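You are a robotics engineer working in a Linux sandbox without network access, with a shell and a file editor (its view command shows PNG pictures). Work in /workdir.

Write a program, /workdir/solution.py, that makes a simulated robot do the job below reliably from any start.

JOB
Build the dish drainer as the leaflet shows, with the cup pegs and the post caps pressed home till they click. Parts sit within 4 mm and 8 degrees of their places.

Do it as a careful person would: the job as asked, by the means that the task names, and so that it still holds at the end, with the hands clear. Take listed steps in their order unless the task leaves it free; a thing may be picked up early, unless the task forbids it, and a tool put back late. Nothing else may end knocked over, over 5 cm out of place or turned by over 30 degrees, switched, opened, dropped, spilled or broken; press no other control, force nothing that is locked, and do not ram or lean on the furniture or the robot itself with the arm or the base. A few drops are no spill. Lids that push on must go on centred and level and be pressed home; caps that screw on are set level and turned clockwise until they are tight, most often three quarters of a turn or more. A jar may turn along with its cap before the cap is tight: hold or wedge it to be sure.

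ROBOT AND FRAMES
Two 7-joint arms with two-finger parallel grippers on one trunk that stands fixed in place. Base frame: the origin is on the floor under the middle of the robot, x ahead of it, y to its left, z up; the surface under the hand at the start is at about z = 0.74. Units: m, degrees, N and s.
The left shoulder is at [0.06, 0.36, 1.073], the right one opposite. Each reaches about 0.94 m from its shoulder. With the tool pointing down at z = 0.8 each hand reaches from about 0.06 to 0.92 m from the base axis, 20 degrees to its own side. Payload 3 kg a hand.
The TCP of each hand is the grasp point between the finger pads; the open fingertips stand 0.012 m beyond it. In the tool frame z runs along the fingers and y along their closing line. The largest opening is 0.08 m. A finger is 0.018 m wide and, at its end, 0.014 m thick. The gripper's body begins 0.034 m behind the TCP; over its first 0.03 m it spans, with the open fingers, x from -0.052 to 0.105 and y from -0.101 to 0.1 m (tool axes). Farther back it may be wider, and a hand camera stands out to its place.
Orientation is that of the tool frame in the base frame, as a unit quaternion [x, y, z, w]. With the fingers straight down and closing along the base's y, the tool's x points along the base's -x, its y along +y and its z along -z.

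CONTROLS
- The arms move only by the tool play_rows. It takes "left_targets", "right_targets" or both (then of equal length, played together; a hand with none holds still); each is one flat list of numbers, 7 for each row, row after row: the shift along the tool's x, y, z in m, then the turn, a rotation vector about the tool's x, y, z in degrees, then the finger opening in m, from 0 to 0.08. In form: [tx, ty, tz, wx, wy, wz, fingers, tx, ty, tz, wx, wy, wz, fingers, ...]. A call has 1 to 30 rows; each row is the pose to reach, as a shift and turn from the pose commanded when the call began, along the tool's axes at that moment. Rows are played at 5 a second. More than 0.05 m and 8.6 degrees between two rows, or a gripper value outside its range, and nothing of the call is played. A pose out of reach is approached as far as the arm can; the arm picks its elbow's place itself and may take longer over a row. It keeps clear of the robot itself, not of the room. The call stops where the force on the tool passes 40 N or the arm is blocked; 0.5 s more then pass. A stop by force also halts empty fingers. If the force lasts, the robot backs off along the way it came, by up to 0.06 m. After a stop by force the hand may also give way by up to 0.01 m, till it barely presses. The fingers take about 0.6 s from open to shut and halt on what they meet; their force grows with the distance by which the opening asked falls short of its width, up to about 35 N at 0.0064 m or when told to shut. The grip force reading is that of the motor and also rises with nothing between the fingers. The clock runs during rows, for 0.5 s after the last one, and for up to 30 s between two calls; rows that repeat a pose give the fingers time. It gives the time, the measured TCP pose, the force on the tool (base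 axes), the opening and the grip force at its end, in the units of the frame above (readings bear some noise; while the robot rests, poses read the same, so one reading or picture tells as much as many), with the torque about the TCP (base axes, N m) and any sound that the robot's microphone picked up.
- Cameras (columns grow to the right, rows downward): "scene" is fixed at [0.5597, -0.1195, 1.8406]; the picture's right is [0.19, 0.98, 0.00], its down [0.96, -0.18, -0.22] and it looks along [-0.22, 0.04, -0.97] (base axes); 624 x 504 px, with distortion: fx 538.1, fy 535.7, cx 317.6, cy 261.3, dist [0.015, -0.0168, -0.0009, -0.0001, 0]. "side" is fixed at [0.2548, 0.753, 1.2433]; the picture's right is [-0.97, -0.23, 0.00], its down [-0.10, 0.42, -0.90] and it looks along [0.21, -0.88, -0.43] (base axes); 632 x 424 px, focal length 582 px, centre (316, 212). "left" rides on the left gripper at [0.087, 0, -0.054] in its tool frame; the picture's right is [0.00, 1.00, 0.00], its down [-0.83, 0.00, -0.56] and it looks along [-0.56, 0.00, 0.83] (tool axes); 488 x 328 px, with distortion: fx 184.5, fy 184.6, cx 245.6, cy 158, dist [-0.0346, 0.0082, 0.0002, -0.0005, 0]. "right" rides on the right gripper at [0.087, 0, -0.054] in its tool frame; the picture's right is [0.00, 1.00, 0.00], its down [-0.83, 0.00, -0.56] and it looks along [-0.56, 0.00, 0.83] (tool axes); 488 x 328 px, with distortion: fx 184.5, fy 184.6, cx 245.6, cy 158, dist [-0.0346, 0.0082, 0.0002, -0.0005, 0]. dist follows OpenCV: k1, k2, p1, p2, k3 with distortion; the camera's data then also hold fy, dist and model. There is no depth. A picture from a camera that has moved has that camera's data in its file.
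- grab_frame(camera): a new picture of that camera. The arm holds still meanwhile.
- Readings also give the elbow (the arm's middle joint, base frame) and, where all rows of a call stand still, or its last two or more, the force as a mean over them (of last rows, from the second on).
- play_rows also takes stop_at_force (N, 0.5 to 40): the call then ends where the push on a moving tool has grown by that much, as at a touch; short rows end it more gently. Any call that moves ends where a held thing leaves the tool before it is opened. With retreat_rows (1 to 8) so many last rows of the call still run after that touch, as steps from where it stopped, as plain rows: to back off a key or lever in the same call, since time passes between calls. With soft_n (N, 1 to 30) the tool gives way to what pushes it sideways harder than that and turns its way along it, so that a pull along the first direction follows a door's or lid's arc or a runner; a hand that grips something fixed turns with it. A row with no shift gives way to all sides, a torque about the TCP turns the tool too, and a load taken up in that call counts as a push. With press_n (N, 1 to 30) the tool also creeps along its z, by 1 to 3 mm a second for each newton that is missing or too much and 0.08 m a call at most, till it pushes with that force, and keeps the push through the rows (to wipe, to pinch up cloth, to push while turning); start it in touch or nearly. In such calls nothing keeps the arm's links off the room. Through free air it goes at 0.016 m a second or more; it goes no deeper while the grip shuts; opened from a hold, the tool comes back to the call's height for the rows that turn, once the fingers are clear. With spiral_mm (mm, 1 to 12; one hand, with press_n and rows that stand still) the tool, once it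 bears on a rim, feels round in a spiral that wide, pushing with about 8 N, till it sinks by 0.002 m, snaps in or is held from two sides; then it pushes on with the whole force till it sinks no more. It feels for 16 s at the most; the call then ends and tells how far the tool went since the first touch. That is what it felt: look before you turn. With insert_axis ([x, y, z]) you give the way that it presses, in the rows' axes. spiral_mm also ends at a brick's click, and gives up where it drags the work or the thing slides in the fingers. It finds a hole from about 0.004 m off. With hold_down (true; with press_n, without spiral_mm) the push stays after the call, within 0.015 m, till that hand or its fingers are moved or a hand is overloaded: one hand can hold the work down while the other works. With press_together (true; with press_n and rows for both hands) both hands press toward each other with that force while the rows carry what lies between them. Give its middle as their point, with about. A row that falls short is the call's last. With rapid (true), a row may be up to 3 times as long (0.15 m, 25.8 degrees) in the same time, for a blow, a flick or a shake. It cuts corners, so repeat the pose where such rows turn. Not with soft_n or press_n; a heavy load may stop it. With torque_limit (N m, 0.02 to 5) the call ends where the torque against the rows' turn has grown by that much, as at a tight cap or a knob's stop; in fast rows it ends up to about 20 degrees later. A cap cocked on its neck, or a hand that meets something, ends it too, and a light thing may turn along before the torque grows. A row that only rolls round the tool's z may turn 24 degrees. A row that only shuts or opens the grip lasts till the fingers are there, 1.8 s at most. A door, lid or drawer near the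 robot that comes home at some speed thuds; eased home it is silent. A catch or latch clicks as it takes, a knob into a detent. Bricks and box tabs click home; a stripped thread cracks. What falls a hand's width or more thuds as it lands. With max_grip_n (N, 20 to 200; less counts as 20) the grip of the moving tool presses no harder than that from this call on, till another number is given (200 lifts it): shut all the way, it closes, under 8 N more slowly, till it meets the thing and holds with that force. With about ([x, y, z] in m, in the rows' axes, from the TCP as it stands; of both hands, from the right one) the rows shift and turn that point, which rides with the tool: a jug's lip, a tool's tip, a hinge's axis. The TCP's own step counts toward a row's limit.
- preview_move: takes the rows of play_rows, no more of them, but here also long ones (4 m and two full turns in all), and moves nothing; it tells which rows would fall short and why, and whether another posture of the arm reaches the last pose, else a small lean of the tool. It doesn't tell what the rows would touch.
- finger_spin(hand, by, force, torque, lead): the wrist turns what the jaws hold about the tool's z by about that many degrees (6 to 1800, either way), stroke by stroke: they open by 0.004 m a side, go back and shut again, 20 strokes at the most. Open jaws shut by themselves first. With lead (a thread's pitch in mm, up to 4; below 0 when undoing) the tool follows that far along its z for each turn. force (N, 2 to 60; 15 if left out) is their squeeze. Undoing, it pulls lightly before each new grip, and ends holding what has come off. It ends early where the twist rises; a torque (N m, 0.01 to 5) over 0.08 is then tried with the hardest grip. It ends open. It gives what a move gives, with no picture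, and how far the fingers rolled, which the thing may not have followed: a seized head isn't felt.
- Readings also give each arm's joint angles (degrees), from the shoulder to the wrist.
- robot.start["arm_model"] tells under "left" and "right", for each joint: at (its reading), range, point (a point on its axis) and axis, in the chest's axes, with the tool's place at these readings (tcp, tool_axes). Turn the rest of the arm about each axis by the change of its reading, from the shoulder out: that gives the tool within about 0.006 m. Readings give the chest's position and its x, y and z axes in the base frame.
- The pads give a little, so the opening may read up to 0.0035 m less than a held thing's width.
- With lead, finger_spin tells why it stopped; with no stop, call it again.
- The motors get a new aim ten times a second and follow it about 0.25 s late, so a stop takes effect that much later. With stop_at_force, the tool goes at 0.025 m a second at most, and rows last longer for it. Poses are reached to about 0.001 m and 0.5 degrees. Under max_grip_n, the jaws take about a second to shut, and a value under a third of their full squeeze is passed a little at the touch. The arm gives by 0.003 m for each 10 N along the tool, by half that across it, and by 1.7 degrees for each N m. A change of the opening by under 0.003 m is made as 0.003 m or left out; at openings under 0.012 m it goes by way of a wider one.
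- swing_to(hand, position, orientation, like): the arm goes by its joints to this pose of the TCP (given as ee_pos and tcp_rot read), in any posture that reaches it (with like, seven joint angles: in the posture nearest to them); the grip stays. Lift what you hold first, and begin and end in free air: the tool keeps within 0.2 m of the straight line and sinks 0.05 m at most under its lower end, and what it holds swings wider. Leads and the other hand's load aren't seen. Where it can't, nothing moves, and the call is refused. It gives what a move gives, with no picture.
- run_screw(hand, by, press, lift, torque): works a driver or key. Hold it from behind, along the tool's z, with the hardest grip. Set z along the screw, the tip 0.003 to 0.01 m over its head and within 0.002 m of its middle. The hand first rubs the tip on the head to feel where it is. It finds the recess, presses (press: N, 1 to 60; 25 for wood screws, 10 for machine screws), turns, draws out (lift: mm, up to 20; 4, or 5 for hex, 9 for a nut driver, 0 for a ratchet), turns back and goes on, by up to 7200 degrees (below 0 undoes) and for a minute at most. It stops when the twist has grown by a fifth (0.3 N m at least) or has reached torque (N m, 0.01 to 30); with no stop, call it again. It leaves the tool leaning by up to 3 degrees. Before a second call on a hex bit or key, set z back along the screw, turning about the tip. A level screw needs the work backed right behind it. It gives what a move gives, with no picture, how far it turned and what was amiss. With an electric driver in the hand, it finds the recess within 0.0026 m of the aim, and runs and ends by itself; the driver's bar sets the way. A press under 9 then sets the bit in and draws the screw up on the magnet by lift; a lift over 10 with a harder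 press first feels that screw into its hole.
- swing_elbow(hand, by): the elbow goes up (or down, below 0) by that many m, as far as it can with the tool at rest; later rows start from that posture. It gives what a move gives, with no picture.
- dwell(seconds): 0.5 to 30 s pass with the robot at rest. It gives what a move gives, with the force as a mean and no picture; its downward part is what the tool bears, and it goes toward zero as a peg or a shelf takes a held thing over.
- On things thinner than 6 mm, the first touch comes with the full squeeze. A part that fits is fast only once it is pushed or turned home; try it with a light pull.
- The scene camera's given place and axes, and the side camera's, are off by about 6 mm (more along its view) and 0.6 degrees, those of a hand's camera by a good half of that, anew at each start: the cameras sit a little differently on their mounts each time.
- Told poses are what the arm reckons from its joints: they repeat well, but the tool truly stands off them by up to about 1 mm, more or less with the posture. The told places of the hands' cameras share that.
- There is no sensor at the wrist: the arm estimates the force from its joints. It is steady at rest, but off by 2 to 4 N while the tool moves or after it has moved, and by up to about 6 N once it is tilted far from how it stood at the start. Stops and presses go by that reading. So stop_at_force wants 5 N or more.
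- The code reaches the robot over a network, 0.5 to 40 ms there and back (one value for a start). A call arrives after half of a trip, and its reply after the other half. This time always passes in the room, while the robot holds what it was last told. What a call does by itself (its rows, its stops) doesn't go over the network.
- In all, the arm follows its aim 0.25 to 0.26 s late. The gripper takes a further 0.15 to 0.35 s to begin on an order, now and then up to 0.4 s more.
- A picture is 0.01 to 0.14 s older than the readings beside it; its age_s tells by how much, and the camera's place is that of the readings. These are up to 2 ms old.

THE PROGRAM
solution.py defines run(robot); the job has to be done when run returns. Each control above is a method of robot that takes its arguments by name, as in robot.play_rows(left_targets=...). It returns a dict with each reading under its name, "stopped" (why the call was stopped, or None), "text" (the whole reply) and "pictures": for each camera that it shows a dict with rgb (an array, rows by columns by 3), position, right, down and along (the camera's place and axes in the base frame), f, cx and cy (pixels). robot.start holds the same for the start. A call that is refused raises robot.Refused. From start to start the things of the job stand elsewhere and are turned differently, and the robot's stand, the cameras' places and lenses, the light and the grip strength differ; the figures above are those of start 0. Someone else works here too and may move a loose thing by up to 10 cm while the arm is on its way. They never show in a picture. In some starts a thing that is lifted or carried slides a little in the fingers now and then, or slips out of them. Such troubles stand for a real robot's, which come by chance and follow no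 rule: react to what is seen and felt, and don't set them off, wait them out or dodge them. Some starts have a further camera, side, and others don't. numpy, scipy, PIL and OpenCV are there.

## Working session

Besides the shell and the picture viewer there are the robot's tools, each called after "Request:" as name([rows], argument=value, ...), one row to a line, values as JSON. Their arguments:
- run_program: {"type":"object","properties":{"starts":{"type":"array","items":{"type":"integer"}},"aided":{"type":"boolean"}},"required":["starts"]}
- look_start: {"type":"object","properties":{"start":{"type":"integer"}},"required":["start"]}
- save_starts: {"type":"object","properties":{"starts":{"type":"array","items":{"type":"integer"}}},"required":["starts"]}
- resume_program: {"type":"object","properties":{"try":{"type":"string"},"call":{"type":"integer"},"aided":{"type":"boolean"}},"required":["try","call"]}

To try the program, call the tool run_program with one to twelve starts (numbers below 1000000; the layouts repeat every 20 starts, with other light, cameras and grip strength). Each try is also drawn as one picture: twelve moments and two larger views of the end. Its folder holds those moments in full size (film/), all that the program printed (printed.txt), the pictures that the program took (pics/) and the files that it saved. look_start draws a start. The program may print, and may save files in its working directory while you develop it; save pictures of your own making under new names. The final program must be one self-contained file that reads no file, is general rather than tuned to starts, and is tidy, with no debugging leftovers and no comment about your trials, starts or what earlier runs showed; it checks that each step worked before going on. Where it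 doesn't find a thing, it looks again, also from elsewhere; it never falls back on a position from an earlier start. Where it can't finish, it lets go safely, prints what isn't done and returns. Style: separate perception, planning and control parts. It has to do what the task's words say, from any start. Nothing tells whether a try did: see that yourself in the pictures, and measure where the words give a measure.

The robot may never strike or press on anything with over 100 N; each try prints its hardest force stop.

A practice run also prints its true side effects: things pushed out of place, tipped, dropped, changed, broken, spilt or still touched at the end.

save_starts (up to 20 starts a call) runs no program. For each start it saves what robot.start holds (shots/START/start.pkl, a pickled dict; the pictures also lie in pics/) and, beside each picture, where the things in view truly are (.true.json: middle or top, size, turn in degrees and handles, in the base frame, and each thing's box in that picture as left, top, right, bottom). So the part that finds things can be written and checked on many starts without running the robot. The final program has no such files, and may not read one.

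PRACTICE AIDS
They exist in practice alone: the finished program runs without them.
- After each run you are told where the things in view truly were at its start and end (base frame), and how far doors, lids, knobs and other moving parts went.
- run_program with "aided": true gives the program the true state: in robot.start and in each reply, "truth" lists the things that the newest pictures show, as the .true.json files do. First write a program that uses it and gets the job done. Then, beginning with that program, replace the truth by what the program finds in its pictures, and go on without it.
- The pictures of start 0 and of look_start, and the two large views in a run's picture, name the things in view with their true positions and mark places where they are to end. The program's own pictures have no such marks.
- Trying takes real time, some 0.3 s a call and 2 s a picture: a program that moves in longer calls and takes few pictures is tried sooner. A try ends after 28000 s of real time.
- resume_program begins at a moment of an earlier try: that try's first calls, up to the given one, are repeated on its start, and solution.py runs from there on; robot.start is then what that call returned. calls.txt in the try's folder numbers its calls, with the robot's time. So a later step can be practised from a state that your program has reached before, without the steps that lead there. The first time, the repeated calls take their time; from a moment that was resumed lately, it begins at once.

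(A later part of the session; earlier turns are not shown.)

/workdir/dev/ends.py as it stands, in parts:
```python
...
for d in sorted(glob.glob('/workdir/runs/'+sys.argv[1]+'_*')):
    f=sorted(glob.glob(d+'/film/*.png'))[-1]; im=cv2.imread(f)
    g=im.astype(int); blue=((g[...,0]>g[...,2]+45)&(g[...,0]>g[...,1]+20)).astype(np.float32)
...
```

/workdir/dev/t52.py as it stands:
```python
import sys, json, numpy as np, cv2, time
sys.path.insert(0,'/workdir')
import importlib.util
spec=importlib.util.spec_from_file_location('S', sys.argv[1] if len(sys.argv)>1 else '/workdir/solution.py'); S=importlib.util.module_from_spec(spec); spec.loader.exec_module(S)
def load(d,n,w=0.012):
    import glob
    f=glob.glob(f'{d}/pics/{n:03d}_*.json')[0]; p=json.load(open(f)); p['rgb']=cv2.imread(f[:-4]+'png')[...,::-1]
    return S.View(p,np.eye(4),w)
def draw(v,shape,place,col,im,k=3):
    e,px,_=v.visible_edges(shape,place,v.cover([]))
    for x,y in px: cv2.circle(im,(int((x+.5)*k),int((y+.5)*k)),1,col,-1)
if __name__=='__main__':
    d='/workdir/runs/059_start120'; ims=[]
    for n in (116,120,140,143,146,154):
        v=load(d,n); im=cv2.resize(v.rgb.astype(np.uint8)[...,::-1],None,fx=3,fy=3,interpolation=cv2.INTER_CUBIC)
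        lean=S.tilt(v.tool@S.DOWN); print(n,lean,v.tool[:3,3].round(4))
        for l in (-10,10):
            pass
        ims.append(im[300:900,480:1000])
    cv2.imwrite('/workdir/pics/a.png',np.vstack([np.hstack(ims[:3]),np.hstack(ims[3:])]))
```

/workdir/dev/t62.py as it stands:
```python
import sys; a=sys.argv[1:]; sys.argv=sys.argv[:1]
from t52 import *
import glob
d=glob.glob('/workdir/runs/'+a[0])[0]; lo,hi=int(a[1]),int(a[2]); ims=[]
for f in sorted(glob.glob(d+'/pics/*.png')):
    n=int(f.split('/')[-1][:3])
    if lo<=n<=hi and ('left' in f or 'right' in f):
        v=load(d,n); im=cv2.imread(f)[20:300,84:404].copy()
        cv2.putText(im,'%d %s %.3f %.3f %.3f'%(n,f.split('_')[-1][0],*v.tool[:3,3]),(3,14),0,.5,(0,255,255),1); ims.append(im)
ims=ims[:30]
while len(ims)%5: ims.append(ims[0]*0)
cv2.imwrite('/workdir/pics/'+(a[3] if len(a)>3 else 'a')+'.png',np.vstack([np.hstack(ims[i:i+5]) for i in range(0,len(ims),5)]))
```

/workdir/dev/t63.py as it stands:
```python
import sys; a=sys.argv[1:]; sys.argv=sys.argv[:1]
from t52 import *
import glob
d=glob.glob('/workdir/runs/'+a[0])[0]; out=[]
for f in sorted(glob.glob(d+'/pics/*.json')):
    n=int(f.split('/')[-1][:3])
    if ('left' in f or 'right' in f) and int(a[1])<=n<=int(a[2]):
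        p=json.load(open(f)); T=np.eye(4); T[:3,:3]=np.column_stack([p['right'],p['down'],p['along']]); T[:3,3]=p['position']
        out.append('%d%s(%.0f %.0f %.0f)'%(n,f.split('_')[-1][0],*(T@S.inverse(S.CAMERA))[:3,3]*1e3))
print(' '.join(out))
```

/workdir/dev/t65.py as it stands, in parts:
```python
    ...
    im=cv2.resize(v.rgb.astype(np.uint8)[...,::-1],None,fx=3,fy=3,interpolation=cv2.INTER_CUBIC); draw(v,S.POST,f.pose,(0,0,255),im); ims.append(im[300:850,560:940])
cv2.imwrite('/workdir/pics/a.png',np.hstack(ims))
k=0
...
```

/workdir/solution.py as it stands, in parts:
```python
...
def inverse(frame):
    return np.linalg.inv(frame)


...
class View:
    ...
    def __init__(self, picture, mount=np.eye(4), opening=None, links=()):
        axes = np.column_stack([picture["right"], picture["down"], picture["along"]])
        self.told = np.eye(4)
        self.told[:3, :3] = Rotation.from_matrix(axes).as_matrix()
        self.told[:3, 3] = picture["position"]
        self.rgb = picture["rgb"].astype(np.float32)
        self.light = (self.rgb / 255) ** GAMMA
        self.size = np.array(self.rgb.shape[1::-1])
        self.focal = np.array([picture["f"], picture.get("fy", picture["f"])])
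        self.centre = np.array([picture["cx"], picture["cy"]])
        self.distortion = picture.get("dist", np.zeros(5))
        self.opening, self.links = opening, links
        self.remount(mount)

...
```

Request:
run_program(starts=[123,132,133,134,135,136,137,138,139,140,141])

```text
start 123: the program ran to its end; ended at 1128 s after 600 calls; force stops 0; side effects: none; picture: runs/064_start123/film.png
truly, at the start (base frame, m): drainer base middle [0.535, -0.078, 0.755], turned -92.0 degrees; plate hoop middle [0.566, -0.301, 0.791], turned -90.0 degrees; corner post middle [0.586, 0.319, 0.809], turned -90.0 degrees; plate hoop middle [0.566, -0.347, 0.791], turned -90.0 degrees; corner post middle [0.586, 0.273, 0.809], turned -90.0 degrees; plate hoop middle [0.566, -0.393, 0.791], turned -90.0 degrees; corner post middle [0.586, 0.227, 0.809], turned -90.0 degrees; plate hoop middle [0.566, -0.439, 0.791], turned -90.0 degrees; corner post middle [0.586, 0.181, 0.809], turned -90.0 degrees; cutlery pot middle [0.418, -0.371, 0.79], turned -70.0 degrees; side rail middle [0.331, -0.141, 0.747], turned -89.0 degrees; cutlery pot middle [0.408, -0.451, 0.79], turned -4.0 degrees; side rail middle [0.39, -0.053, 0.747], turned -94.0 degrees; cup peg middle [0.516, 0.319, 0.792], turned -90.0 degrees; post cap middle [0.441, 0.169, 0.749], turned 51.0 degrees; cup peg middle [0.516, 0.273, 0.792], turned -90.0 degrees
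truly, at the end (base frame, m): drainer base middle [0.535, -0.078, 0.755], turned -92.0 degrees; plate hoop middle [0.541, 0.065, 0.797], turned -92.0 degrees; corner post middle [0.46, 0.09, 0.816], turned -107.0 degrees; plate hoop middle [0.539, 0.028, 0.797], turned -92.0 degrees; corner post middle [0.447, -0.239, 0.816], turned -32.0 degrees; plate hoop middle [0.538, -0.003, 0.797], turned -92.0 degrees; corner post middle [0.624, 0.084, 0.816], turned -33.0 degrees; plate hoop middle [0.537, -0.04, 0.797], turned 88.0 degrees; corner post middle [0.611, -0.246, 0.816], turned -151.0 degrees; cutlery pot middle [0.565, -0.205, 0.8], turned -87.0 degrees; side rail middle [0.618, -0.08, 0.862], turned -92.0 degrees; cutlery pot middle [0.496, -0.203, 0.8], turned 30.0 degrees; side rail middle [0.453, -0.075, 0.862], turned -92.0 degrees; cup peg middle [0.498, -0.081, 0.799], turned -107.0 degrees; post cap middle [0.447, -0.239, 0.878], turned 38.0 degrees; cup peg middle [0.496, -0.139, 0.799], turned -107.0 degrees

start 132: the program ran to its end; ended at 1045 s after 546 calls; force stops 0; side effects: none; picture: runs/064_start132/film.png
truly, at the start (base frame, m): drainer base middle [0.508, -0.158, 0.755], turned -95.0 degrees; plate hoop middle [0.516, -0.401, 0.791], turned -90.0 degrees; corner post middle [0.536, 0.219, 0.809], turned -90.0 degrees; plate hoop middle [0.516, -0.447, 0.791], turned -90.0 degrees; corner post middle [0.536, 0.173, 0.809], turned -90.0 degrees; plate hoop middle [0.516, -0.493, 0.791], turned -90.0 degrees; corner post middle [0.536, 0.127, 0.809], turned -90.0 degrees; plate hoop middle [0.516, -0.539, 0.791], turned -90.0 degrees; corner post middle [0.536, 0.081, 0.809], turned -90.0 degrees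; cutlery pot middle [0.322, -0.437, 0.79], turned -18.0 degrees; side rail middle [0.29, -0.153, 0.747], turned -89.0 degrees; cutlery pot middle [0.347, -0.542, 0.79], turned -2.0 degrees; side rail middle [0.354, -0.202, 0.747], turned -91.0 degrees; cup peg middle [0.466, 0.219, 0.792], turned -90.0 degrees; post cap middle [0.578, 0.086, 0.749], turned -18.0 degrees; cup peg middle [0.466, 0.173, 0.792], turned -90.0 degrees
truly, at the end (base frame, m): drainer base middle [0.508, -0.158, 0.755], turned -95.0 degrees; plate hoop middle [0.52, -0.019, 0.797], turned -95.0 degrees; corner post middle [0.44, 0.013, 0.816], turned -110.0 degrees; plate hoop middle [0.517, -0.053, 0.797], turned -95.0 degrees; corner post middle [0.412, -0.315, 0.816], turned -154.0 degrees; plate hoop middle [0.514, -0.083, 0.797], turned -95.0 degrees; corner post middle [0.603, 0.0, 0.816], turned -139.0 degrees; plate hoop middle [0.511, -0.12, 0.797], turned -95.0 degrees; corner post middle [0.576, -0.329, 0.816], turned -153.0 degrees; cutlery pot middle [0.464, -0.281, 0.8], turned 142.0 degrees; side rail middle [0.589, -0.164, 0.862], turned -95.0 degrees; cutlery pot middle [0.531, -0.286, 0.8], turned 83.0 degrees; side rail middle [0.426, -0.151, 0.862], turned -95.0 degrees; cup peg middle [0.47, -0.159, 0.799], turned -109.0 degrees; post cap middle [0.412, -0.315, 0.878], turned 28.0 degrees; cup peg middle [0.465, -0.217, 0.799], turned -109.0 degrees

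start 133: the program ran to its end; ended at 974 s after 549 calls; force stops 0; side effects: none; picture: runs/064_start133/film.png
truly, at the start (base frame, m): drainer base middle [0.479, -0.129, 0.755], turned -91.0 degrees; plate hoop middle [0.516, -0.351, 0.791], turned -90.0 degrees; corner post middle [0.536, 0.269, 0.809], turned -90.0 degrees; plate hoop middle [0.516, -0.397, 0.791], turned -90.0 degrees; corner post middle [0.536, 0.223, 0.809], turned -90.0 degrees; plate hoop middle [0.516, -0.443, 0.791], turned -90.0 degrees; corner post middle [0.536, 0.177, 0.809], turned -90.0 degrees; plate hoop middle [0.516, -0.489, 0.791], turned -90.0 degrees; corner post middle [0.536, 0.131, 0.809], turned -90.0 degrees; cutlery pot middle [0.397, -0.406, 0.79], turned -74.0 degrees; side rail middle [0.284, -0.087, 0.747], turned -90.0 degrees; cutlery pot middle [0.308, -0.425, 0.79], turned -136.0 degrees; side rail middle [0.346, -0.129, 0.747], turned -89.0 degrees; cup peg middle [0.466, 0.269, 0.792], turned -90.0 degrees; post cap middle [0.552, 0.345, 0.749], turned 115.0 degrees; cup peg middle [0.466, 0.223, 0.792], turned -90.0 degrees
truly, at the end (base frame, m): drainer base middle [0.479, -0.129, 0.755], turned -91.0 degrees; plate hoop middle [0.482, 0.013, 0.797], turned -91.0 degrees; corner post middle [0.401, 0.038, 0.816], turned -105.0 degrees; plate hoop middle [0.481, -0.023, 0.797], turned -91.0 degrees; corner post middle [0.393, -0.292, 0.816], turned -150.0 degrees; plate hoop middle [0.48, -0.058, 0.797], turned -91.0 degrees; corner post middle [0.564, 0.033, 0.816], turned -136.0 degrees; plate hoop middle [0.48, -0.089, 0.797], turned -91.0 degrees; corner post middle [0.557, -0.296, 0.816], turned -151.0 degrees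; cutlery pot middle [0.51, -0.256, 0.8], turned -61.0 degrees; side rail middle [0.561, -0.131, 0.862], turned -91.0 degrees; cutlery pot middle [0.442, -0.255, 0.8], turned 104.0 degrees; side rail middle [0.397, -0.128, 0.862], turned -91.0 degrees; cup peg middle [0.441, -0.133, 0.799], turned -107.0 degrees; post cap middle [0.393, -0.292, 0.878], turned -11.0 degrees; cup peg middle [0.44, -0.19, 0.799], turned -106.0 degrees

start 134: the program ran to its end; ended at 1301 s after 465 calls; force stops 0; side effects: dr pot0 on the floor; picture: runs/064_start134/film.png
truly, at the start (base frame, m): drainer base middle [0.488, -0.271, 0.755], turned -90.0 degrees; plate hoop middle [0.516, -0.501, 0.791], turned -90.0 degrees; corner post middle [0.536, 0.119, 0.809], turned -90.0 degrees; plate hoop middle [0.516, -0.547, 0.791], turned -90.0 degrees; corner post middle [0.536, 0.073, 0.809], turned -90.0 degrees; plate hoop middle [0.516, -0.593, 0.791], turned -90.0 degrees; corner post middle [0.536, 0.027, 0.809], turned -90.0 degrees; plate hoop middle [0.516, -0.639, 0.791], turned -90.0 degrees; corner post middle [0.536, -0.019, 0.809], turned -90.0 degrees; cutlery pot middle [0.358, -0.518, 0.79], turned -96.0 degrees; side rail middle [0.287, -0.223, 0.747], turned -91.0 degrees; cutlery pot middle [0.318, -0.597, 0.79], turned -79.0 degrees; side rail middle [0.352, -0.293, 0.747], turned -91.0 degrees; cup peg middle [0.466, 0.119, 0.792], turned -90.0 degrees; post cap middle [0.394, -0.016, 0.749], turned 43.0 degrees; cup peg middle [0.466, 0.073, 0.792], turned -90.0 degrees
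truly, at the end (base frame, m): drainer base middle [0.488, -0.271, 0.755], turned -90.0 degrees; plate hoop middle [0.488, -0.132, 0.797], turned -90.0 degrees; corner post middle [0.536, 0.119, 0.809], turned -90.0 degrees; plate hoop middle [0.489, -0.165, 0.797], turned -90.0 degrees; corner post middle [0.536, 0.073, 0.809], turned -90.0 degrees; plate hoop middle [0.488, -0.199, 0.797], turned -90.0 degrees; corner post middle [0.536, 0.027, 0.809], turned -90.0 degrees; plate hoop middle [0.488, -0.233, 0.797], turned -90.0 degrees; corner post middle [0.536, -0.019, 0.809], turned -90.0 degrees; cutlery pot middle [0.353, -0.962, 0.027], turned -47.0 degrees; side rail middle [0.287, -0.223, 0.747], turned -91.0 degrees; cutlery pot middle [0.523, -0.397, 0.8], turned -49.0 degrees; side rail middle [0.332, -0.233, 0.747], turned -91.0 degrees; cup peg middle [0.451, -0.276, 0.799], turned -91.0 degrees; post cap middle [0.394, -0.016, 0.749], turned 43.0 degrees; cup peg middle [0.451, -0.333, 0.799], turned -89.0 degrees
Gave up: no further cutlery pot was found that the hands can get at.
Not fitted: 1 x cutlery pot.
Not fitted: 4 x corner post.
Not fitted: 2 x side rail.
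Not fitted: 4 x post cap.

start 135: the program ran to its end; ended at 836 s after 484 calls; force stops 0; side effects: none; picture: runs/064_start135/film.png
truly, at the start (base frame, m): drainer base middle [0.506, -0.19, 0.755], turned -93.0 degrees; plate hoop middle [0.516, -0.451, 0.791], turned -90.0 degrees; corner post middle [0.536, 0.169, 0.809], turned -90.0 degrees; plate hoop middle [0.516, -0.497, 0.791], turned -90.0 degrees; corner post middle [0.536, 0.123, 0.809], turned -90.0 degrees; plate hoop middle [0.516, -0.543, 0.791], turned -90.0 degrees; corner post middle [0.536, 0.077, 0.809], turned -90.0 degrees; plate hoop middle [0.516, -0.589, 0.791], turned -90.0 degrees; corner post middle [0.536, 0.031, 0.809], turned -90.0 degrees; cutlery pot middle [0.385, -0.446, 0.79], turned -57.0 degrees; side rail middle [0.287, -0.223, 0.747], turned -85.0 degrees; cutlery pot middle [0.386, -0.542, 0.79], turned 146.0 degrees; side rail middle [0.348, -0.21, 0.747], turned -87.0 degrees; cup peg middle [0.466, 0.169, 0.792], turned -90.0 degrees; post cap middle [0.315, 0.1, 0.749], turned 25.0 degrees; cup peg middle [0.466, 0.123, 0.792], turned -90.0 degrees
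truly, at the end (base frame, m): drainer base middle [0.506, -0.19, 0.755], turned -93.0 degrees; plate hoop middle [0.514, -0.05, 0.797], turned 87.0 degrees; corner post middle [0.434, -0.021, 0.816], turned -93.0 degrees; plate hoop middle [0.512, -0.084, 0.797], turned -93.0 degrees; corner post middle [0.415, -0.35, 0.816], turned -151.0 degrees; plate hoop middle [0.51, -0.118, 0.797], turned -93.0 degrees; corner post middle [0.597, -0.03, 0.816], turned -48.0 degrees; plate hoop middle [0.509, -0.152, 0.797], turned -93.0 degrees; corner post middle [0.579, -0.359, 0.816], turned -152.0 degrees; cutlery pot middle [0.533, -0.318, 0.8], turned -46.0 degrees; side rail middle [0.424, -0.185, 0.862], turned -93.0 degrees; cutlery pot middle [0.465, -0.314, 0.8], turned 143.0 degrees; side rail middle [0.588, -0.195, 0.862], turned -93.0 degrees; cup peg middle [0.468, -0.192, 0.799], turned -94.0 degrees; post cap middle [0.579, -0.359, 0.878], turned 77.0 degrees; cup peg middle [0.465, -0.25, 0.799], turned -108.0 degrees

start 136: the program ran to its end; ended at 935 s after 503 calls; force stops 0; side effects: none; picture: runs/064_start136/film.png
truly, at the start (base frame, m): drainer base middle [0.509, -0.175, 0.755], turned -91.0 degrees; plate hoop middle [0.516, -0.401, 0.791], turned -90.0 degrees; corner post middle [0.536, 0.219, 0.809], turned -90.0 degrees; plate hoop middle [0.516, -0.447, 0.791], turned -90.0 degrees; corner post middle [0.536, 0.173, 0.809], turned -90.0 degrees; plate hoop middle [0.516, -0.493, 0.791], turned -90.0 degrees; corner post middle [0.536, 0.127, 0.809], turned -90.0 degrees; plate hoop middle [0.516, -0.539, 0.791], turned -90.0 degrees; corner post middle [0.536, 0.081, 0.809], turned -90.0 degrees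; cutlery pot middle [0.339, -0.421, 0.79], turned -54.0 degrees; side rail middle [0.296, -0.178, 0.747], turned -91.0 degrees; cutlery pot middle [0.35, -0.576, 0.79], turned -21.0 degrees; side rail middle [0.357, -0.155, 0.747], turned -87.0 degrees; cup peg middle [0.466, 0.219, 0.792], turned -90.0 degrees; post cap middle [0.344, 0.157, 0.749], turned 43.0 degrees; cup peg middle [0.466, 0.173, 0.792], turned -90.0 degrees
truly, at the end (base frame, m): drainer base middle [0.508, -0.175, 0.755], turned -91.0 degrees; plate hoop middle [0.511, -0.032, 0.797], turned -91.0 degrees; corner post middle [0.429, -0.009, 0.816], turned -106.0 degrees; plate hoop middle [0.51, -0.069, 0.797], turned -91.0 degrees; corner post middle [0.424, -0.338, 0.816], turned -151.0 degrees; plate hoop middle [0.51, -0.103, 0.797], turned -91.0 degrees; corner post middle [0.593, -0.011, 0.816], turned -136.0 degrees; plate hoop middle [0.509, -0.137, 0.797], turned -91.0 degrees; corner post middle [0.588, -0.341, 0.816], turned -151.0 degrees; cutlery pot middle [0.541, -0.302, 0.8], turned -24.0 degrees; side rail middle [0.591, -0.176, 0.862], turned -91.0 degrees; cutlery pot middle [0.472, -0.301, 0.8], turned 39.0 degrees; side rail middle [0.426, -0.174, 0.862], turned -91.0 degrees; cup peg middle [0.471, -0.178, 0.799], turned -106.0 degrees; post cap middle [0.429, -0.01, 0.878], turned -18.0 degrees; cup peg middle [0.47, -0.237, 0.799], turned -106.0 degrees

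start 137: the program ran to its end; ended at 1201 s after 625 calls; force stops 0; side effects: none; picture: runs/064_start137/film.png
truly, at the start (base frame, m): drainer base middle [0.509, -0.161, 0.755], turned -93.0 degrees; plate hoop middle [0.516, -0.401, 0.791], turned -90.0 degrees; corner post middle [0.536, 0.219, 0.809], turned -90.0 degrees; plate hoop middle [0.516, -0.447, 0.791], turned -90.0 degrees; corner post middle [0.536, 0.173, 0.809], turned -90.0 degrees; plate hoop middle [0.516, -0.493, 0.791], turned -90.0 degrees; corner post middle [0.536, 0.127, 0.809], turned -90.0 degrees; plate hoop middle [0.516, -0.539, 0.791], turned -90.0 degrees; corner post middle [0.536, 0.081, 0.809], turned -90.0 degrees; cutlery pot middle [0.298, -0.395, 0.79], turned 91.0 degrees; side rail middle [0.292, -0.126, 0.747], turned -87.0 degrees; cutlery pot middle [0.327, -0.497, 0.79], turned 52.0 degrees; side rail middle [0.359, -0.238, 0.747], turned 91.0 degrees; cup peg middle [0.466, 0.219, 0.792], turned -90.0 degrees; post cap middle [0.365, 0.136, 0.749], turned 32.0 degrees; cup peg middle [0.466, 0.173, 0.792], turned -90.0 degrees
truly, at the end (base frame, m): drainer base middle [0.509, -0.161, 0.755], turned -93.0 degrees; plate hoop middle [0.516, -0.055, 0.797], turned -93.0 degrees; corner post middle [0.437, 0.009, 0.816], turned -108.0 degrees; plate hoop middle [0.514, -0.089, 0.797], turned -93.0 degrees; corner post middle [0.417, -0.32, 0.816], turned -153.0 degrees; plate hoop middle [0.512, -0.123, 0.797], turned -93.0 degrees; corner post middle [0.601, -0.001, 0.816], turned -138.0 degrees; plate hoop middle [0.518, -0.021, 0.797], turned 87.0 degrees; corner post middle [0.581, -0.331, 0.816], turned -153.0 degrees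; cutlery pot middle [0.467, -0.284, 0.8], turned -63.0 degrees; side rail middle [0.592, -0.166, 0.862], turned -93.0 degrees; cutlery pot middle [0.536, -0.289, 0.8], turned 78.0 degrees; side rail middle [0.427, -0.156, 0.862], turned 87.0 degrees; cup peg middle [0.472, -0.163, 0.799], turned -119.0 degrees; post cap middle [0.601, -0.001, 0.878], turned 83.0 degrees; cup peg middle [0.468, -0.221, 0.799], turned -108.0 degrees

start 138: the program ran to its end; ended at 849 s after 496 calls; force stops 0; side effects: none; picture: runs/064_start138/film.png
truly, at the start (base frame, m): drainer base middle [0.611, -0.055, 0.755], turned -90.0 degrees; plate hoop middle [0.616, -0.301, 0.791], turned -90.0 degrees; corner post middle [0.636, 0.319, 0.809], turned -90.0 degrees; plate hoop middle [0.616, -0.347, 0.791], turned -90.0 degrees; corner post middle [0.636, 0.273, 0.809], turned -90.0 degrees; plate hoop middle [0.616, -0.393, 0.791], turned -90.0 degrees; corner post middle [0.636, 0.227, 0.809], turned -90.0 degrees; plate hoop middle [0.616, -0.439, 0.791], turned -90.0 degrees; corner post middle [0.636, 0.181, 0.809], turned -90.0 degrees; cutlery pot middle [0.404, -0.296, 0.79], turned 27.0 degrees; side rail middle [0.386, -0.065, 0.747], turned -92.0 degrees; cutlery pot middle [0.44, -0.421, 0.79], turned 116.0 degrees; side rail middle [0.469, -0.012, 0.747], turned -94.0 degrees; cup peg middle [0.566, 0.319, 0.792], turned -90.0 degrees; post cap middle [0.748, 0.237, 0.749], turned -161.0 degrees; cup peg middle [0.566, 0.273, 0.792], turned -90.0 degrees
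truly, at the end (base frame, m): drainer base middle [0.612, -0.055, 0.755], turned -90.0 degrees; plate hoop middle [0.61, 0.088, 0.797], turned -90.0 degrees; corner post middle [0.528, 0.109, 0.816], turned -106.0 degrees; plate hoop middle [0.611, 0.054, 0.797], turned -90.0 degrees; corner post middle [0.531, -0.221, 0.816], turned -148.0 degrees; plate hoop middle [0.611, 0.017, 0.797], turned -89.0 degrees; corner post middle [0.692, 0.11, 0.816], turned -45.0 degrees; plate hoop middle [0.611, -0.017, 0.797], turned -89.0 degrees; corner post middle [0.695, -0.22, 0.816], turned -104.0 degrees; cutlery pot middle [0.646, -0.181, 0.8], turned 42.0 degrees; side rail middle [0.694, -0.054, 0.862], turned -89.0 degrees; cutlery pot middle [0.579, -0.182, 0.8], turned 102.0 degrees; side rail middle [0.53, -0.055, 0.862], turned -90.0 degrees; cup peg middle [0.574, -0.06, 0.799], turned -104.0 degrees; post cap middle [0.528, 0.109, 0.878], turned -169.0 degrees; cup peg middle [0.575, -0.118, 0.799], turned -105.0 degrees

start 139: the program ran to its end; ended at 1482 s after 733 calls; force stops 0; side effects: none; picture: runs/064_start139/film.png
truly, at the start (base frame, m): drainer base middle [0.498, -0.243, 0.755], turned -95.0 degrees; plate hoop middle [0.516, -0.501, 0.791], turned -90.0 degrees; corner post middle [0.536, 0.119, 0.809], turned -90.0 degrees; plate hoop middle [0.516, -0.547, 0.791], turned -90.0 degrees; corner post middle [0.536, 0.073, 0.809], turned -90.0 degrees; plate hoop middle [0.516, -0.593, 0.791], turned -90.0 degrees; corner post middle [0.536, 0.027, 0.809], turned -90.0 degrees; plate hoop middle [0.516, -0.639, 0.791], turned -90.0 degrees; corner post middle [0.536, -0.019, 0.809], turned -90.0 degrees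; cutlery pot middle [0.699, -0.547, 0.79], turned -134.0 degrees; side rail middle [0.302, -0.155, 0.747], turned 93.0 degrees; cutlery pot middle [0.344, -0.598, 0.79], turned -100.0 degrees; side rail middle [0.352, -0.273, 0.747], turned -90.0 degrees; cup peg middle [0.466, 0.119, 0.792], turned -90.0 degrees; post cap middle [0.356, 0.177, 0.749], turned -134.0 degrees; cup peg middle [0.466, 0.073, 0.792], turned -90.0 degrees
truly, at the end (base frame, m): drainer base middle [0.498, -0.243, 0.755], turned -95.0 degrees; plate hoop middle [0.511, -0.101, 0.797], turned -95.0 degrees; corner post middle [0.402, -0.4, 0.816], turned -155.0 degrees; plate hoop middle [0.504, -0.172, 0.797], turned 85.0 degrees; corner post middle [0.431, -0.072, 0.816], turned -95.0 degrees; plate hoop middle [0.507, -0.138, 0.797], turned 85.0 degrees; corner post middle [0.594, -0.086, 0.816], turned -140.0 degrees; plate hoop middle [0.501, -0.206, 0.797], turned -95.0 degrees; corner post middle [0.565, -0.415, 0.816], turned -154.0 degrees; cutlery pot middle [0.521, -0.372, 0.8], turned -125.0 degrees; side rail middle [0.58, -0.25, 0.862], turned 85.0 degrees; cutlery pot middle [0.453, -0.366, 0.8], turned -104.0 degrees; side rail middle [0.417, -0.236, 0.862], turned -95.0 degrees; cup peg middle [0.46, -0.244, 0.799], turned -95.0 degrees; post cap middle [0.403, -0.4, 0.878], turned -83.0 degrees; cup peg middle [0.455, -0.302, 0.799], turned -110.0 degrees

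start 140: the program ran to its end; ended at 824 s after 472 calls; force stops 0; side effects: none; picture: runs/064_start140/film.png
truly, at the start (base frame, m): drainer base middle [0.497, -0.105, 0.755], turned -91.0 degrees; plate hoop middle [0.516, -0.351, 0.791], turned -90.0 degrees; corner post middle [0.536, 0.269, 0.809], turned -90.0 degrees; plate hoop middle [0.516, -0.397, 0.791], turned -90.0 degrees; corner post middle [0.536, 0.223, 0.809], turned -90.0 degrees; plate hoop middle [0.516, -0.443, 0.791], turned -90.0 degrees; corner post middle [0.536, 0.177, 0.809], turned -90.0 degrees; plate hoop middle [0.516, -0.489, 0.791], turned -90.0 degrees; corner post middle [0.536, 0.131, 0.809], turned -90.0 degrees; cutlery pot middle [0.367, -0.387, 0.79], turned -129.0 degrees; side rail middle [0.293, -0.209, 0.747], turned -87.0 degrees; cutlery pot middle [0.418, -0.504, 0.79], turned 91.0 degrees; side rail middle [0.338, -0.111, 0.747], turned -91.0 degrees; cup peg middle [0.466, 0.269, 0.792], turned -90.0 degrees; post cap middle [0.371, 0.18, 0.749], turned -102.0 degrees; cup peg middle [0.466, 0.223, 0.792], turned -90.0 degrees
truly, at the end (base frame, m): drainer base middle [0.498, -0.105, 0.755], turned -91.0 degrees; plate hoop middle [0.501, 0.035, 0.797], turned -91.0 degrees; corner post middle [0.419, 0.062, 0.816], turned -105.0 degrees; plate hoop middle [0.5, 0.002, 0.797], turned -91.0 degrees; corner post middle [0.412, -0.268, 0.816], turned -152.0 degrees; plate hoop middle [0.499, -0.033, 0.797], turned -91.0 degrees; corner post middle [0.583, 0.059, 0.816], turned -136.0 degrees; plate hoop middle [0.498, -0.067, 0.797], turned -91.0 degrees; corner post middle [0.576, -0.271, 0.816], turned -148.0 degrees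; cutlery pot middle [0.53, -0.231, 0.8], turned -116.0 degrees; side rail middle [0.416, -0.103, 0.862], turned -91.0 degrees; cutlery pot middle [0.461, -0.23, 0.8], turned -150.0 degrees; side rail middle [0.579, -0.106, 0.862], turned -91.0 degrees; cup peg middle [0.46, -0.108, 0.799], turned -106.0 degrees; post cap middle [0.583, 0.059, 0.878], turned -169.0 degrees; cup peg middle [0.459, -0.166, 0.799], turned -106.0 degrees

start 141: the program ran to its end; ended at 1476 s after 706 calls; force stops 0; side effects: none; picture: runs/064_start141/film.png
truly, at the start (base frame, m): drainer base middle [0.498, -0.256, 0.755], turned -96.0 degrees; plate hoop middle [0.516, -0.501, 0.791], turned -90.0 degrees; corner post middle [0.536, 0.119, 0.809], turned -90.0 degrees; plate hoop middle [0.516, -0.547, 0.791], turned -90.0 degrees; corner post middle [0.536, 0.073, 0.809], turned -90.0 degrees; plate hoop middle [0.516, -0.593, 0.791], turned -90.0 degrees; corner post middle [0.536, 0.027, 0.809], turned -90.0 degrees; plate hoop middle [0.516, -0.639, 0.791], turned -90.0 degrees; corner post middle [0.536, -0.019, 0.809], turned -90.0 degrees; cutlery pot middle [0.402, -0.552, 0.79], turned -57.0 degrees; side rail middle [0.301, -0.244, 0.747], turned -85.0 degrees; cutlery pot middle [0.314, -0.611, 0.79], turned 3.0 degrees; side rail middle [0.353, -0.26, 0.747], turned -90.0 degrees; cup peg middle [0.466, 0.119, 0.792], turned -90.0 degrees; post cap middle [0.357, 0.069, 0.749], turned 150.0 degrees; cup peg middle [0.466, 0.073, 0.792], turned -90.0 degrees
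truly, at the end (base frame, m): drainer base middle [0.498, -0.256, 0.755], turned -96.0 degrees; plate hoop middle [0.508, -0.151, 0.797], turned -95.0 degrees; corner post middle [0.401, -0.412, 0.816], turned -155.0 degrees; plate hoop middle [0.505, -0.184, 0.797], turned -95.0 degrees; corner post middle [0.433, -0.084, 0.816], turned -95.0 degrees; plate hoop middle [0.502, -0.218, 0.797], turned -96.0 degrees; corner post middle [0.596, -0.1, 0.816], turned -140.0 degrees; plate hoop middle [0.512, -0.117, 0.797], turned -95.0 degrees; corner post middle [0.564, -0.428, 0.816], turned -155.0 degrees; cutlery pot middle [0.52, -0.384, 0.8], turned -85.0 degrees; side rail middle [0.417, -0.248, 0.862], turned -96.0 degrees; cutlery pot middle [0.452, -0.378, 0.8], turned -3.0 degrees; side rail middle [0.58, -0.264, 0.862], turned -95.0 degrees; cup peg middle [0.46, -0.257, 0.799], turned -97.0 degrees; post cap middle [0.564, -0.429, 0.878], turned -160.0 degrees; cup peg middle [0.455, -0.314, 0.799], turned -95.0 degrees
```

```bash
cd /workdir && cat > dev/ends2.py <<'EOF'
import cv2,glob,numpy as np,sys
ims=[]
for d in sorted(glob.glob('/workdir/runs/064_*'))+['/workdir/runs/063_start124']:
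    im=cv2.imread(sorted(glob.glob(d+'/film/*.png'))[-1]); g=im.astype(int)
    blue=((g[...,0]>g[...,2]+45)&(g[...,0]>g[...,1]+20)); blue[:90]=0; blue[:,:200]=0; blue[:,520:]=0
    y,x=np.nonzero(blue); cx,cy=(int(np.median(x)),int(np.median(y))) if len(x) else (350,200)
    x0=int(np.clip(cx-140,0,im.shape[1]-280)); y0=int(np.clip(cy-105,0,im.shape[0]-210))
    c=cv2.resize(im[y0:y0+210,x0:x0+280],None,fx=1.9,fy=1.9,interpolation=cv2.INTER_CUBIC)
    cv2.putText(c,d[-12:],(5,20),0,.7,(0,255,255),2); ims.append(c)
cv2.imwrite('/workdir/pics/a.png',np.vstack([np.hstack(ims[i:i+3]) for i in range(0,len(ims),3)]))
EOF
python3 dev/ends2.py; for d in runs/064_*; do echo "$d: $(cat $d/printed.txt | tr '\n' ' ')"; done; cd dev; python3 t63.py 064_start134 225 330
```

```text
runs/064_start123: 
runs/064_start132: 
runs/064_start133: 
runs/064_start134: Gave up: no further cutlery pot was found that the hands can get at. Not fitted: 1 x cutlery pot. Not fitted: 4 x corner post. Not fitted: 2 x side rail. Not fitted: 4 x post cap. 
runs/064_start135: 
runs/064_start136: 
runs/064_start137: 
runs/064_start138: 
runs/064_start139: 
runs/064_start140: 
runs/064_start141: 
225r(453 -332 885) 227r(450 -333 865) 233r(451 -332 888) 235r(451 -332 978) 238l(463 118 991) 240l(466 119 876) 245l(465 119 827) 248l(451 -274 893) 250l(449 -276 866) 256l(450 -276 890) 258l(450 -276 981) 261r(359 -517 991) 263r(359 -517 875) 267r(392 -517 995) 269r(286 -422 996) 271r(440 -397 996) 273r(440 -637 995) 275r(284 -612 994) 278r(348 -453 876) 280r(325 -412 875) 282r(373 -394 876) 284r(373 -515 875) 286r(295 -501 875) 289r(319 -596 991) 291r(319 -596 875) 295r(319 -595 824) 298r(523 -398 891) 300r(524 -396 864) 303r(524 -396 834) 306r(523 -396 890) 309r(523 -396 981) 311r(297 -454 990) 313r(297 -454 875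) 317r(298 -454 826) 322r(402 -427 996) 325r(296 -331 995) 327r(452 -307 995) 329r(451 -547 995)
```

View /workdir/pics/a.png

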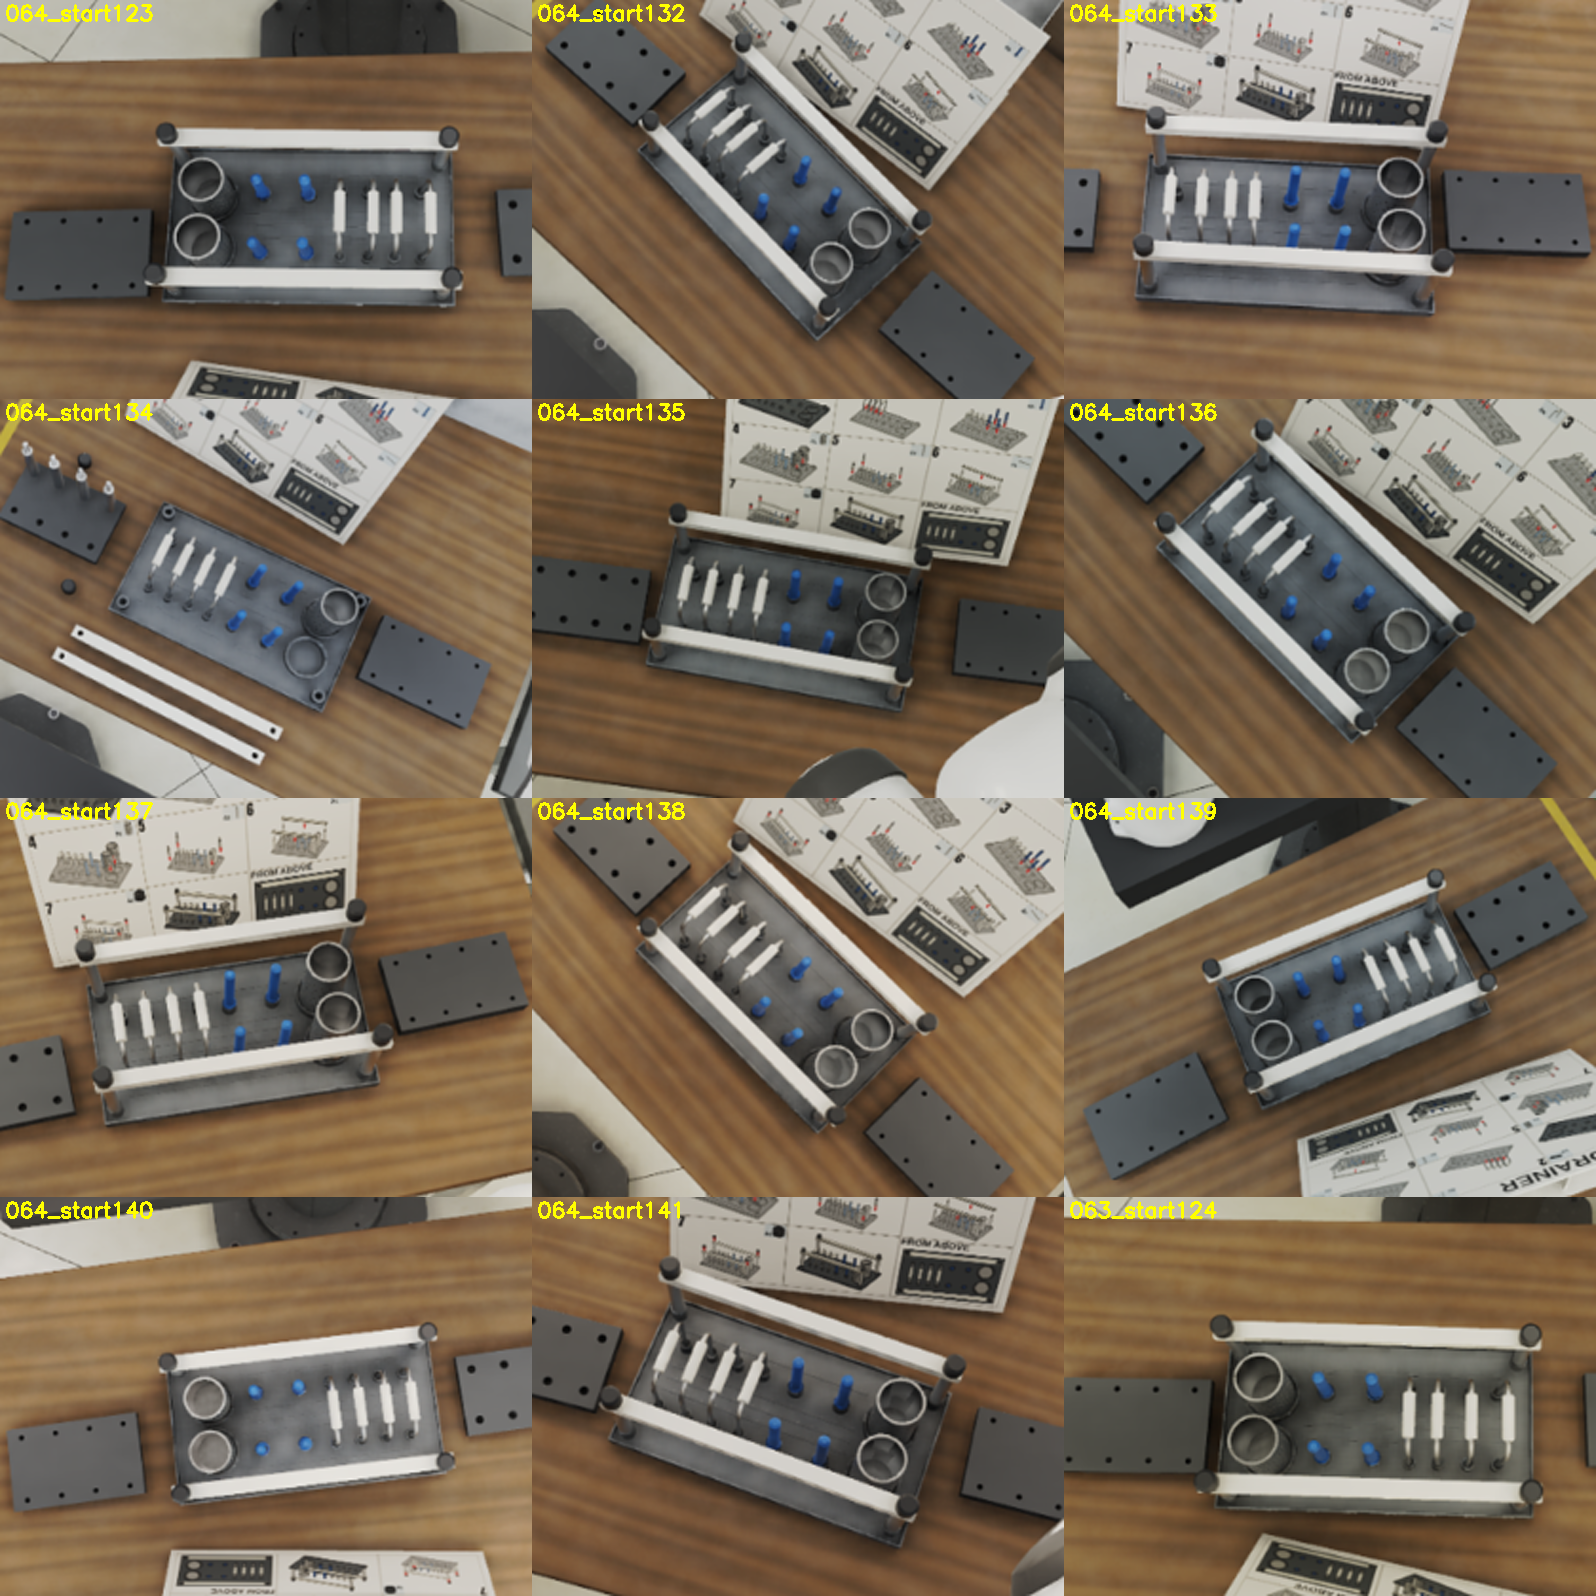

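View /workdir/runs/064_start134/film.png

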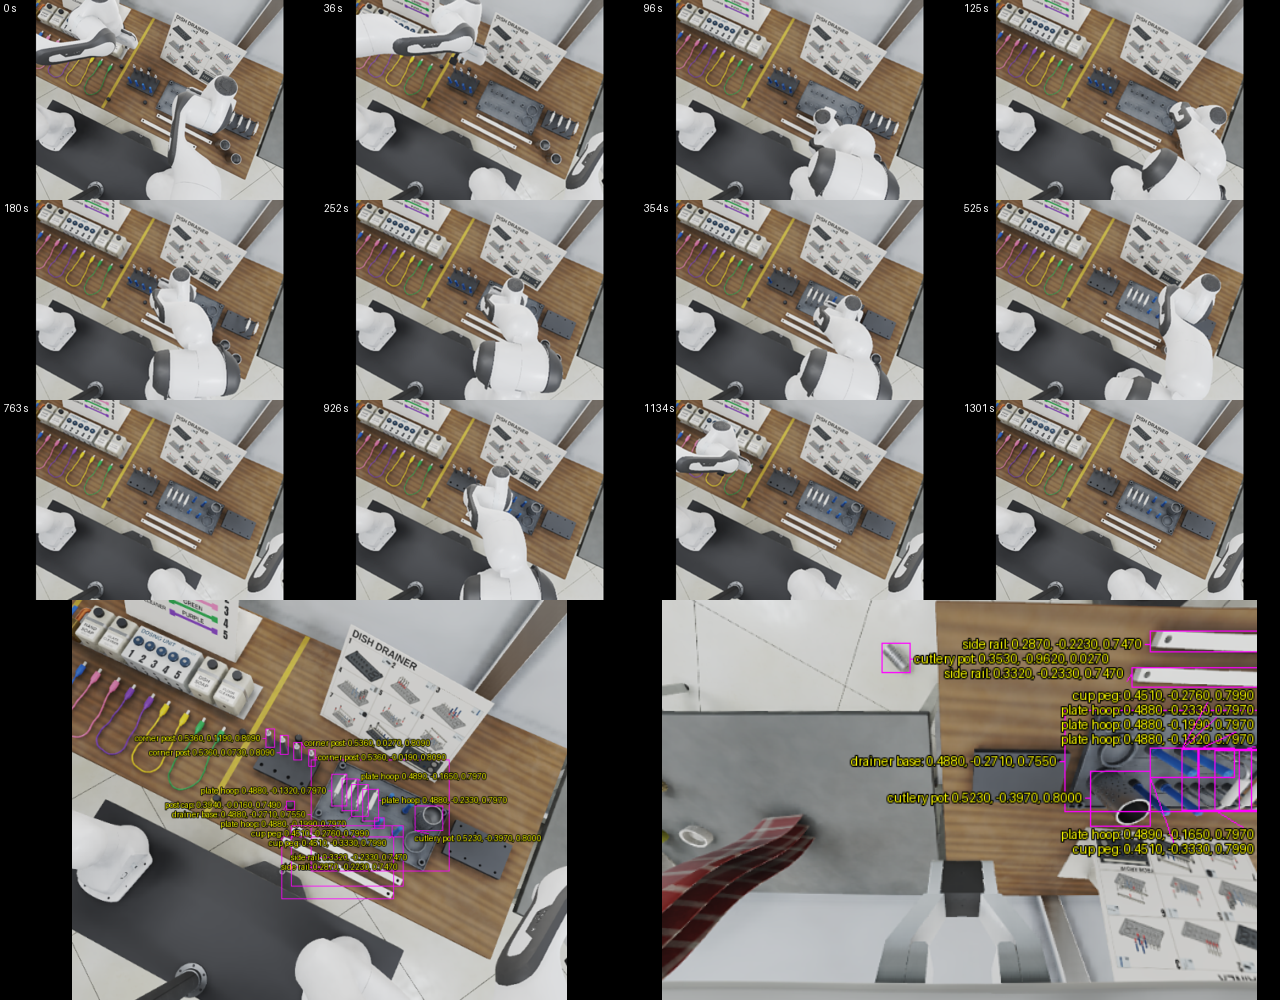

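```bash
cd /workdir/dev && python3 t62.py 064_start134 309 335 a && cat > t67.py <<'EOF'
import sys; sys.argv=sys.argv[:1]
from t52 import *
import glob
tiles=[]
for s in (132,133,135,136,137,138,139,140,141):
    d=f'/workdir/runs/064_start{s}'; P=[]
    for f in sorted(glob.glob(d+'/pics/*.json')):
        if 'left' in f or 'right' in f:
            p=json.load(open(f)); T=np.eye(4); T[:3,:3]=np.column_stack([p['right'],p['down'],p['along']]); T[:3,3]=p['position']
            P.append((int(f.split('/')[-1][:3]),f,(T@S.inverse(S.CAMERA))[:3,3]))
    last=-99; ev=[]
    for i in range(16,len(P)-5):
        if all(abs(P[i+k][2][2]-0.9955)<0.004 for k in range(5)):
            if P[i][0]-last>20:
                ev.append(P[i][0])
                for j in (i-1,i):
                    im=cv2.imread(P[j][1][:-4]+'png')[10:290,44:444].copy(); cv2.putText(im,'%d: %d'%(s,P[j][0]),(3,18),0,.7,(0,255,255),2); tiles.append(im)
            last=P[i][0]
    print(s,ev)
tiles=tiles[:28]
while len(tiles)%4: tiles.append(tiles[0]*0)
cv2.imwrite('/workdir/pics/b.png',np.vstack([np.hstack(tiles[i:i+4]) for i in range(0,len(tiles),4)]))
EOF
python3 t67.py; cd ..; cmp solution.py runs/064_start141/solution.py && echo "file is the tested one"
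```

```text
132 []
133 []
135 []
136 [465]
137 [120, 163]
138 []
139 [162, 185, 244, 277]
140 []
141 [81, 228, 280, 437]
file is the tested one
```

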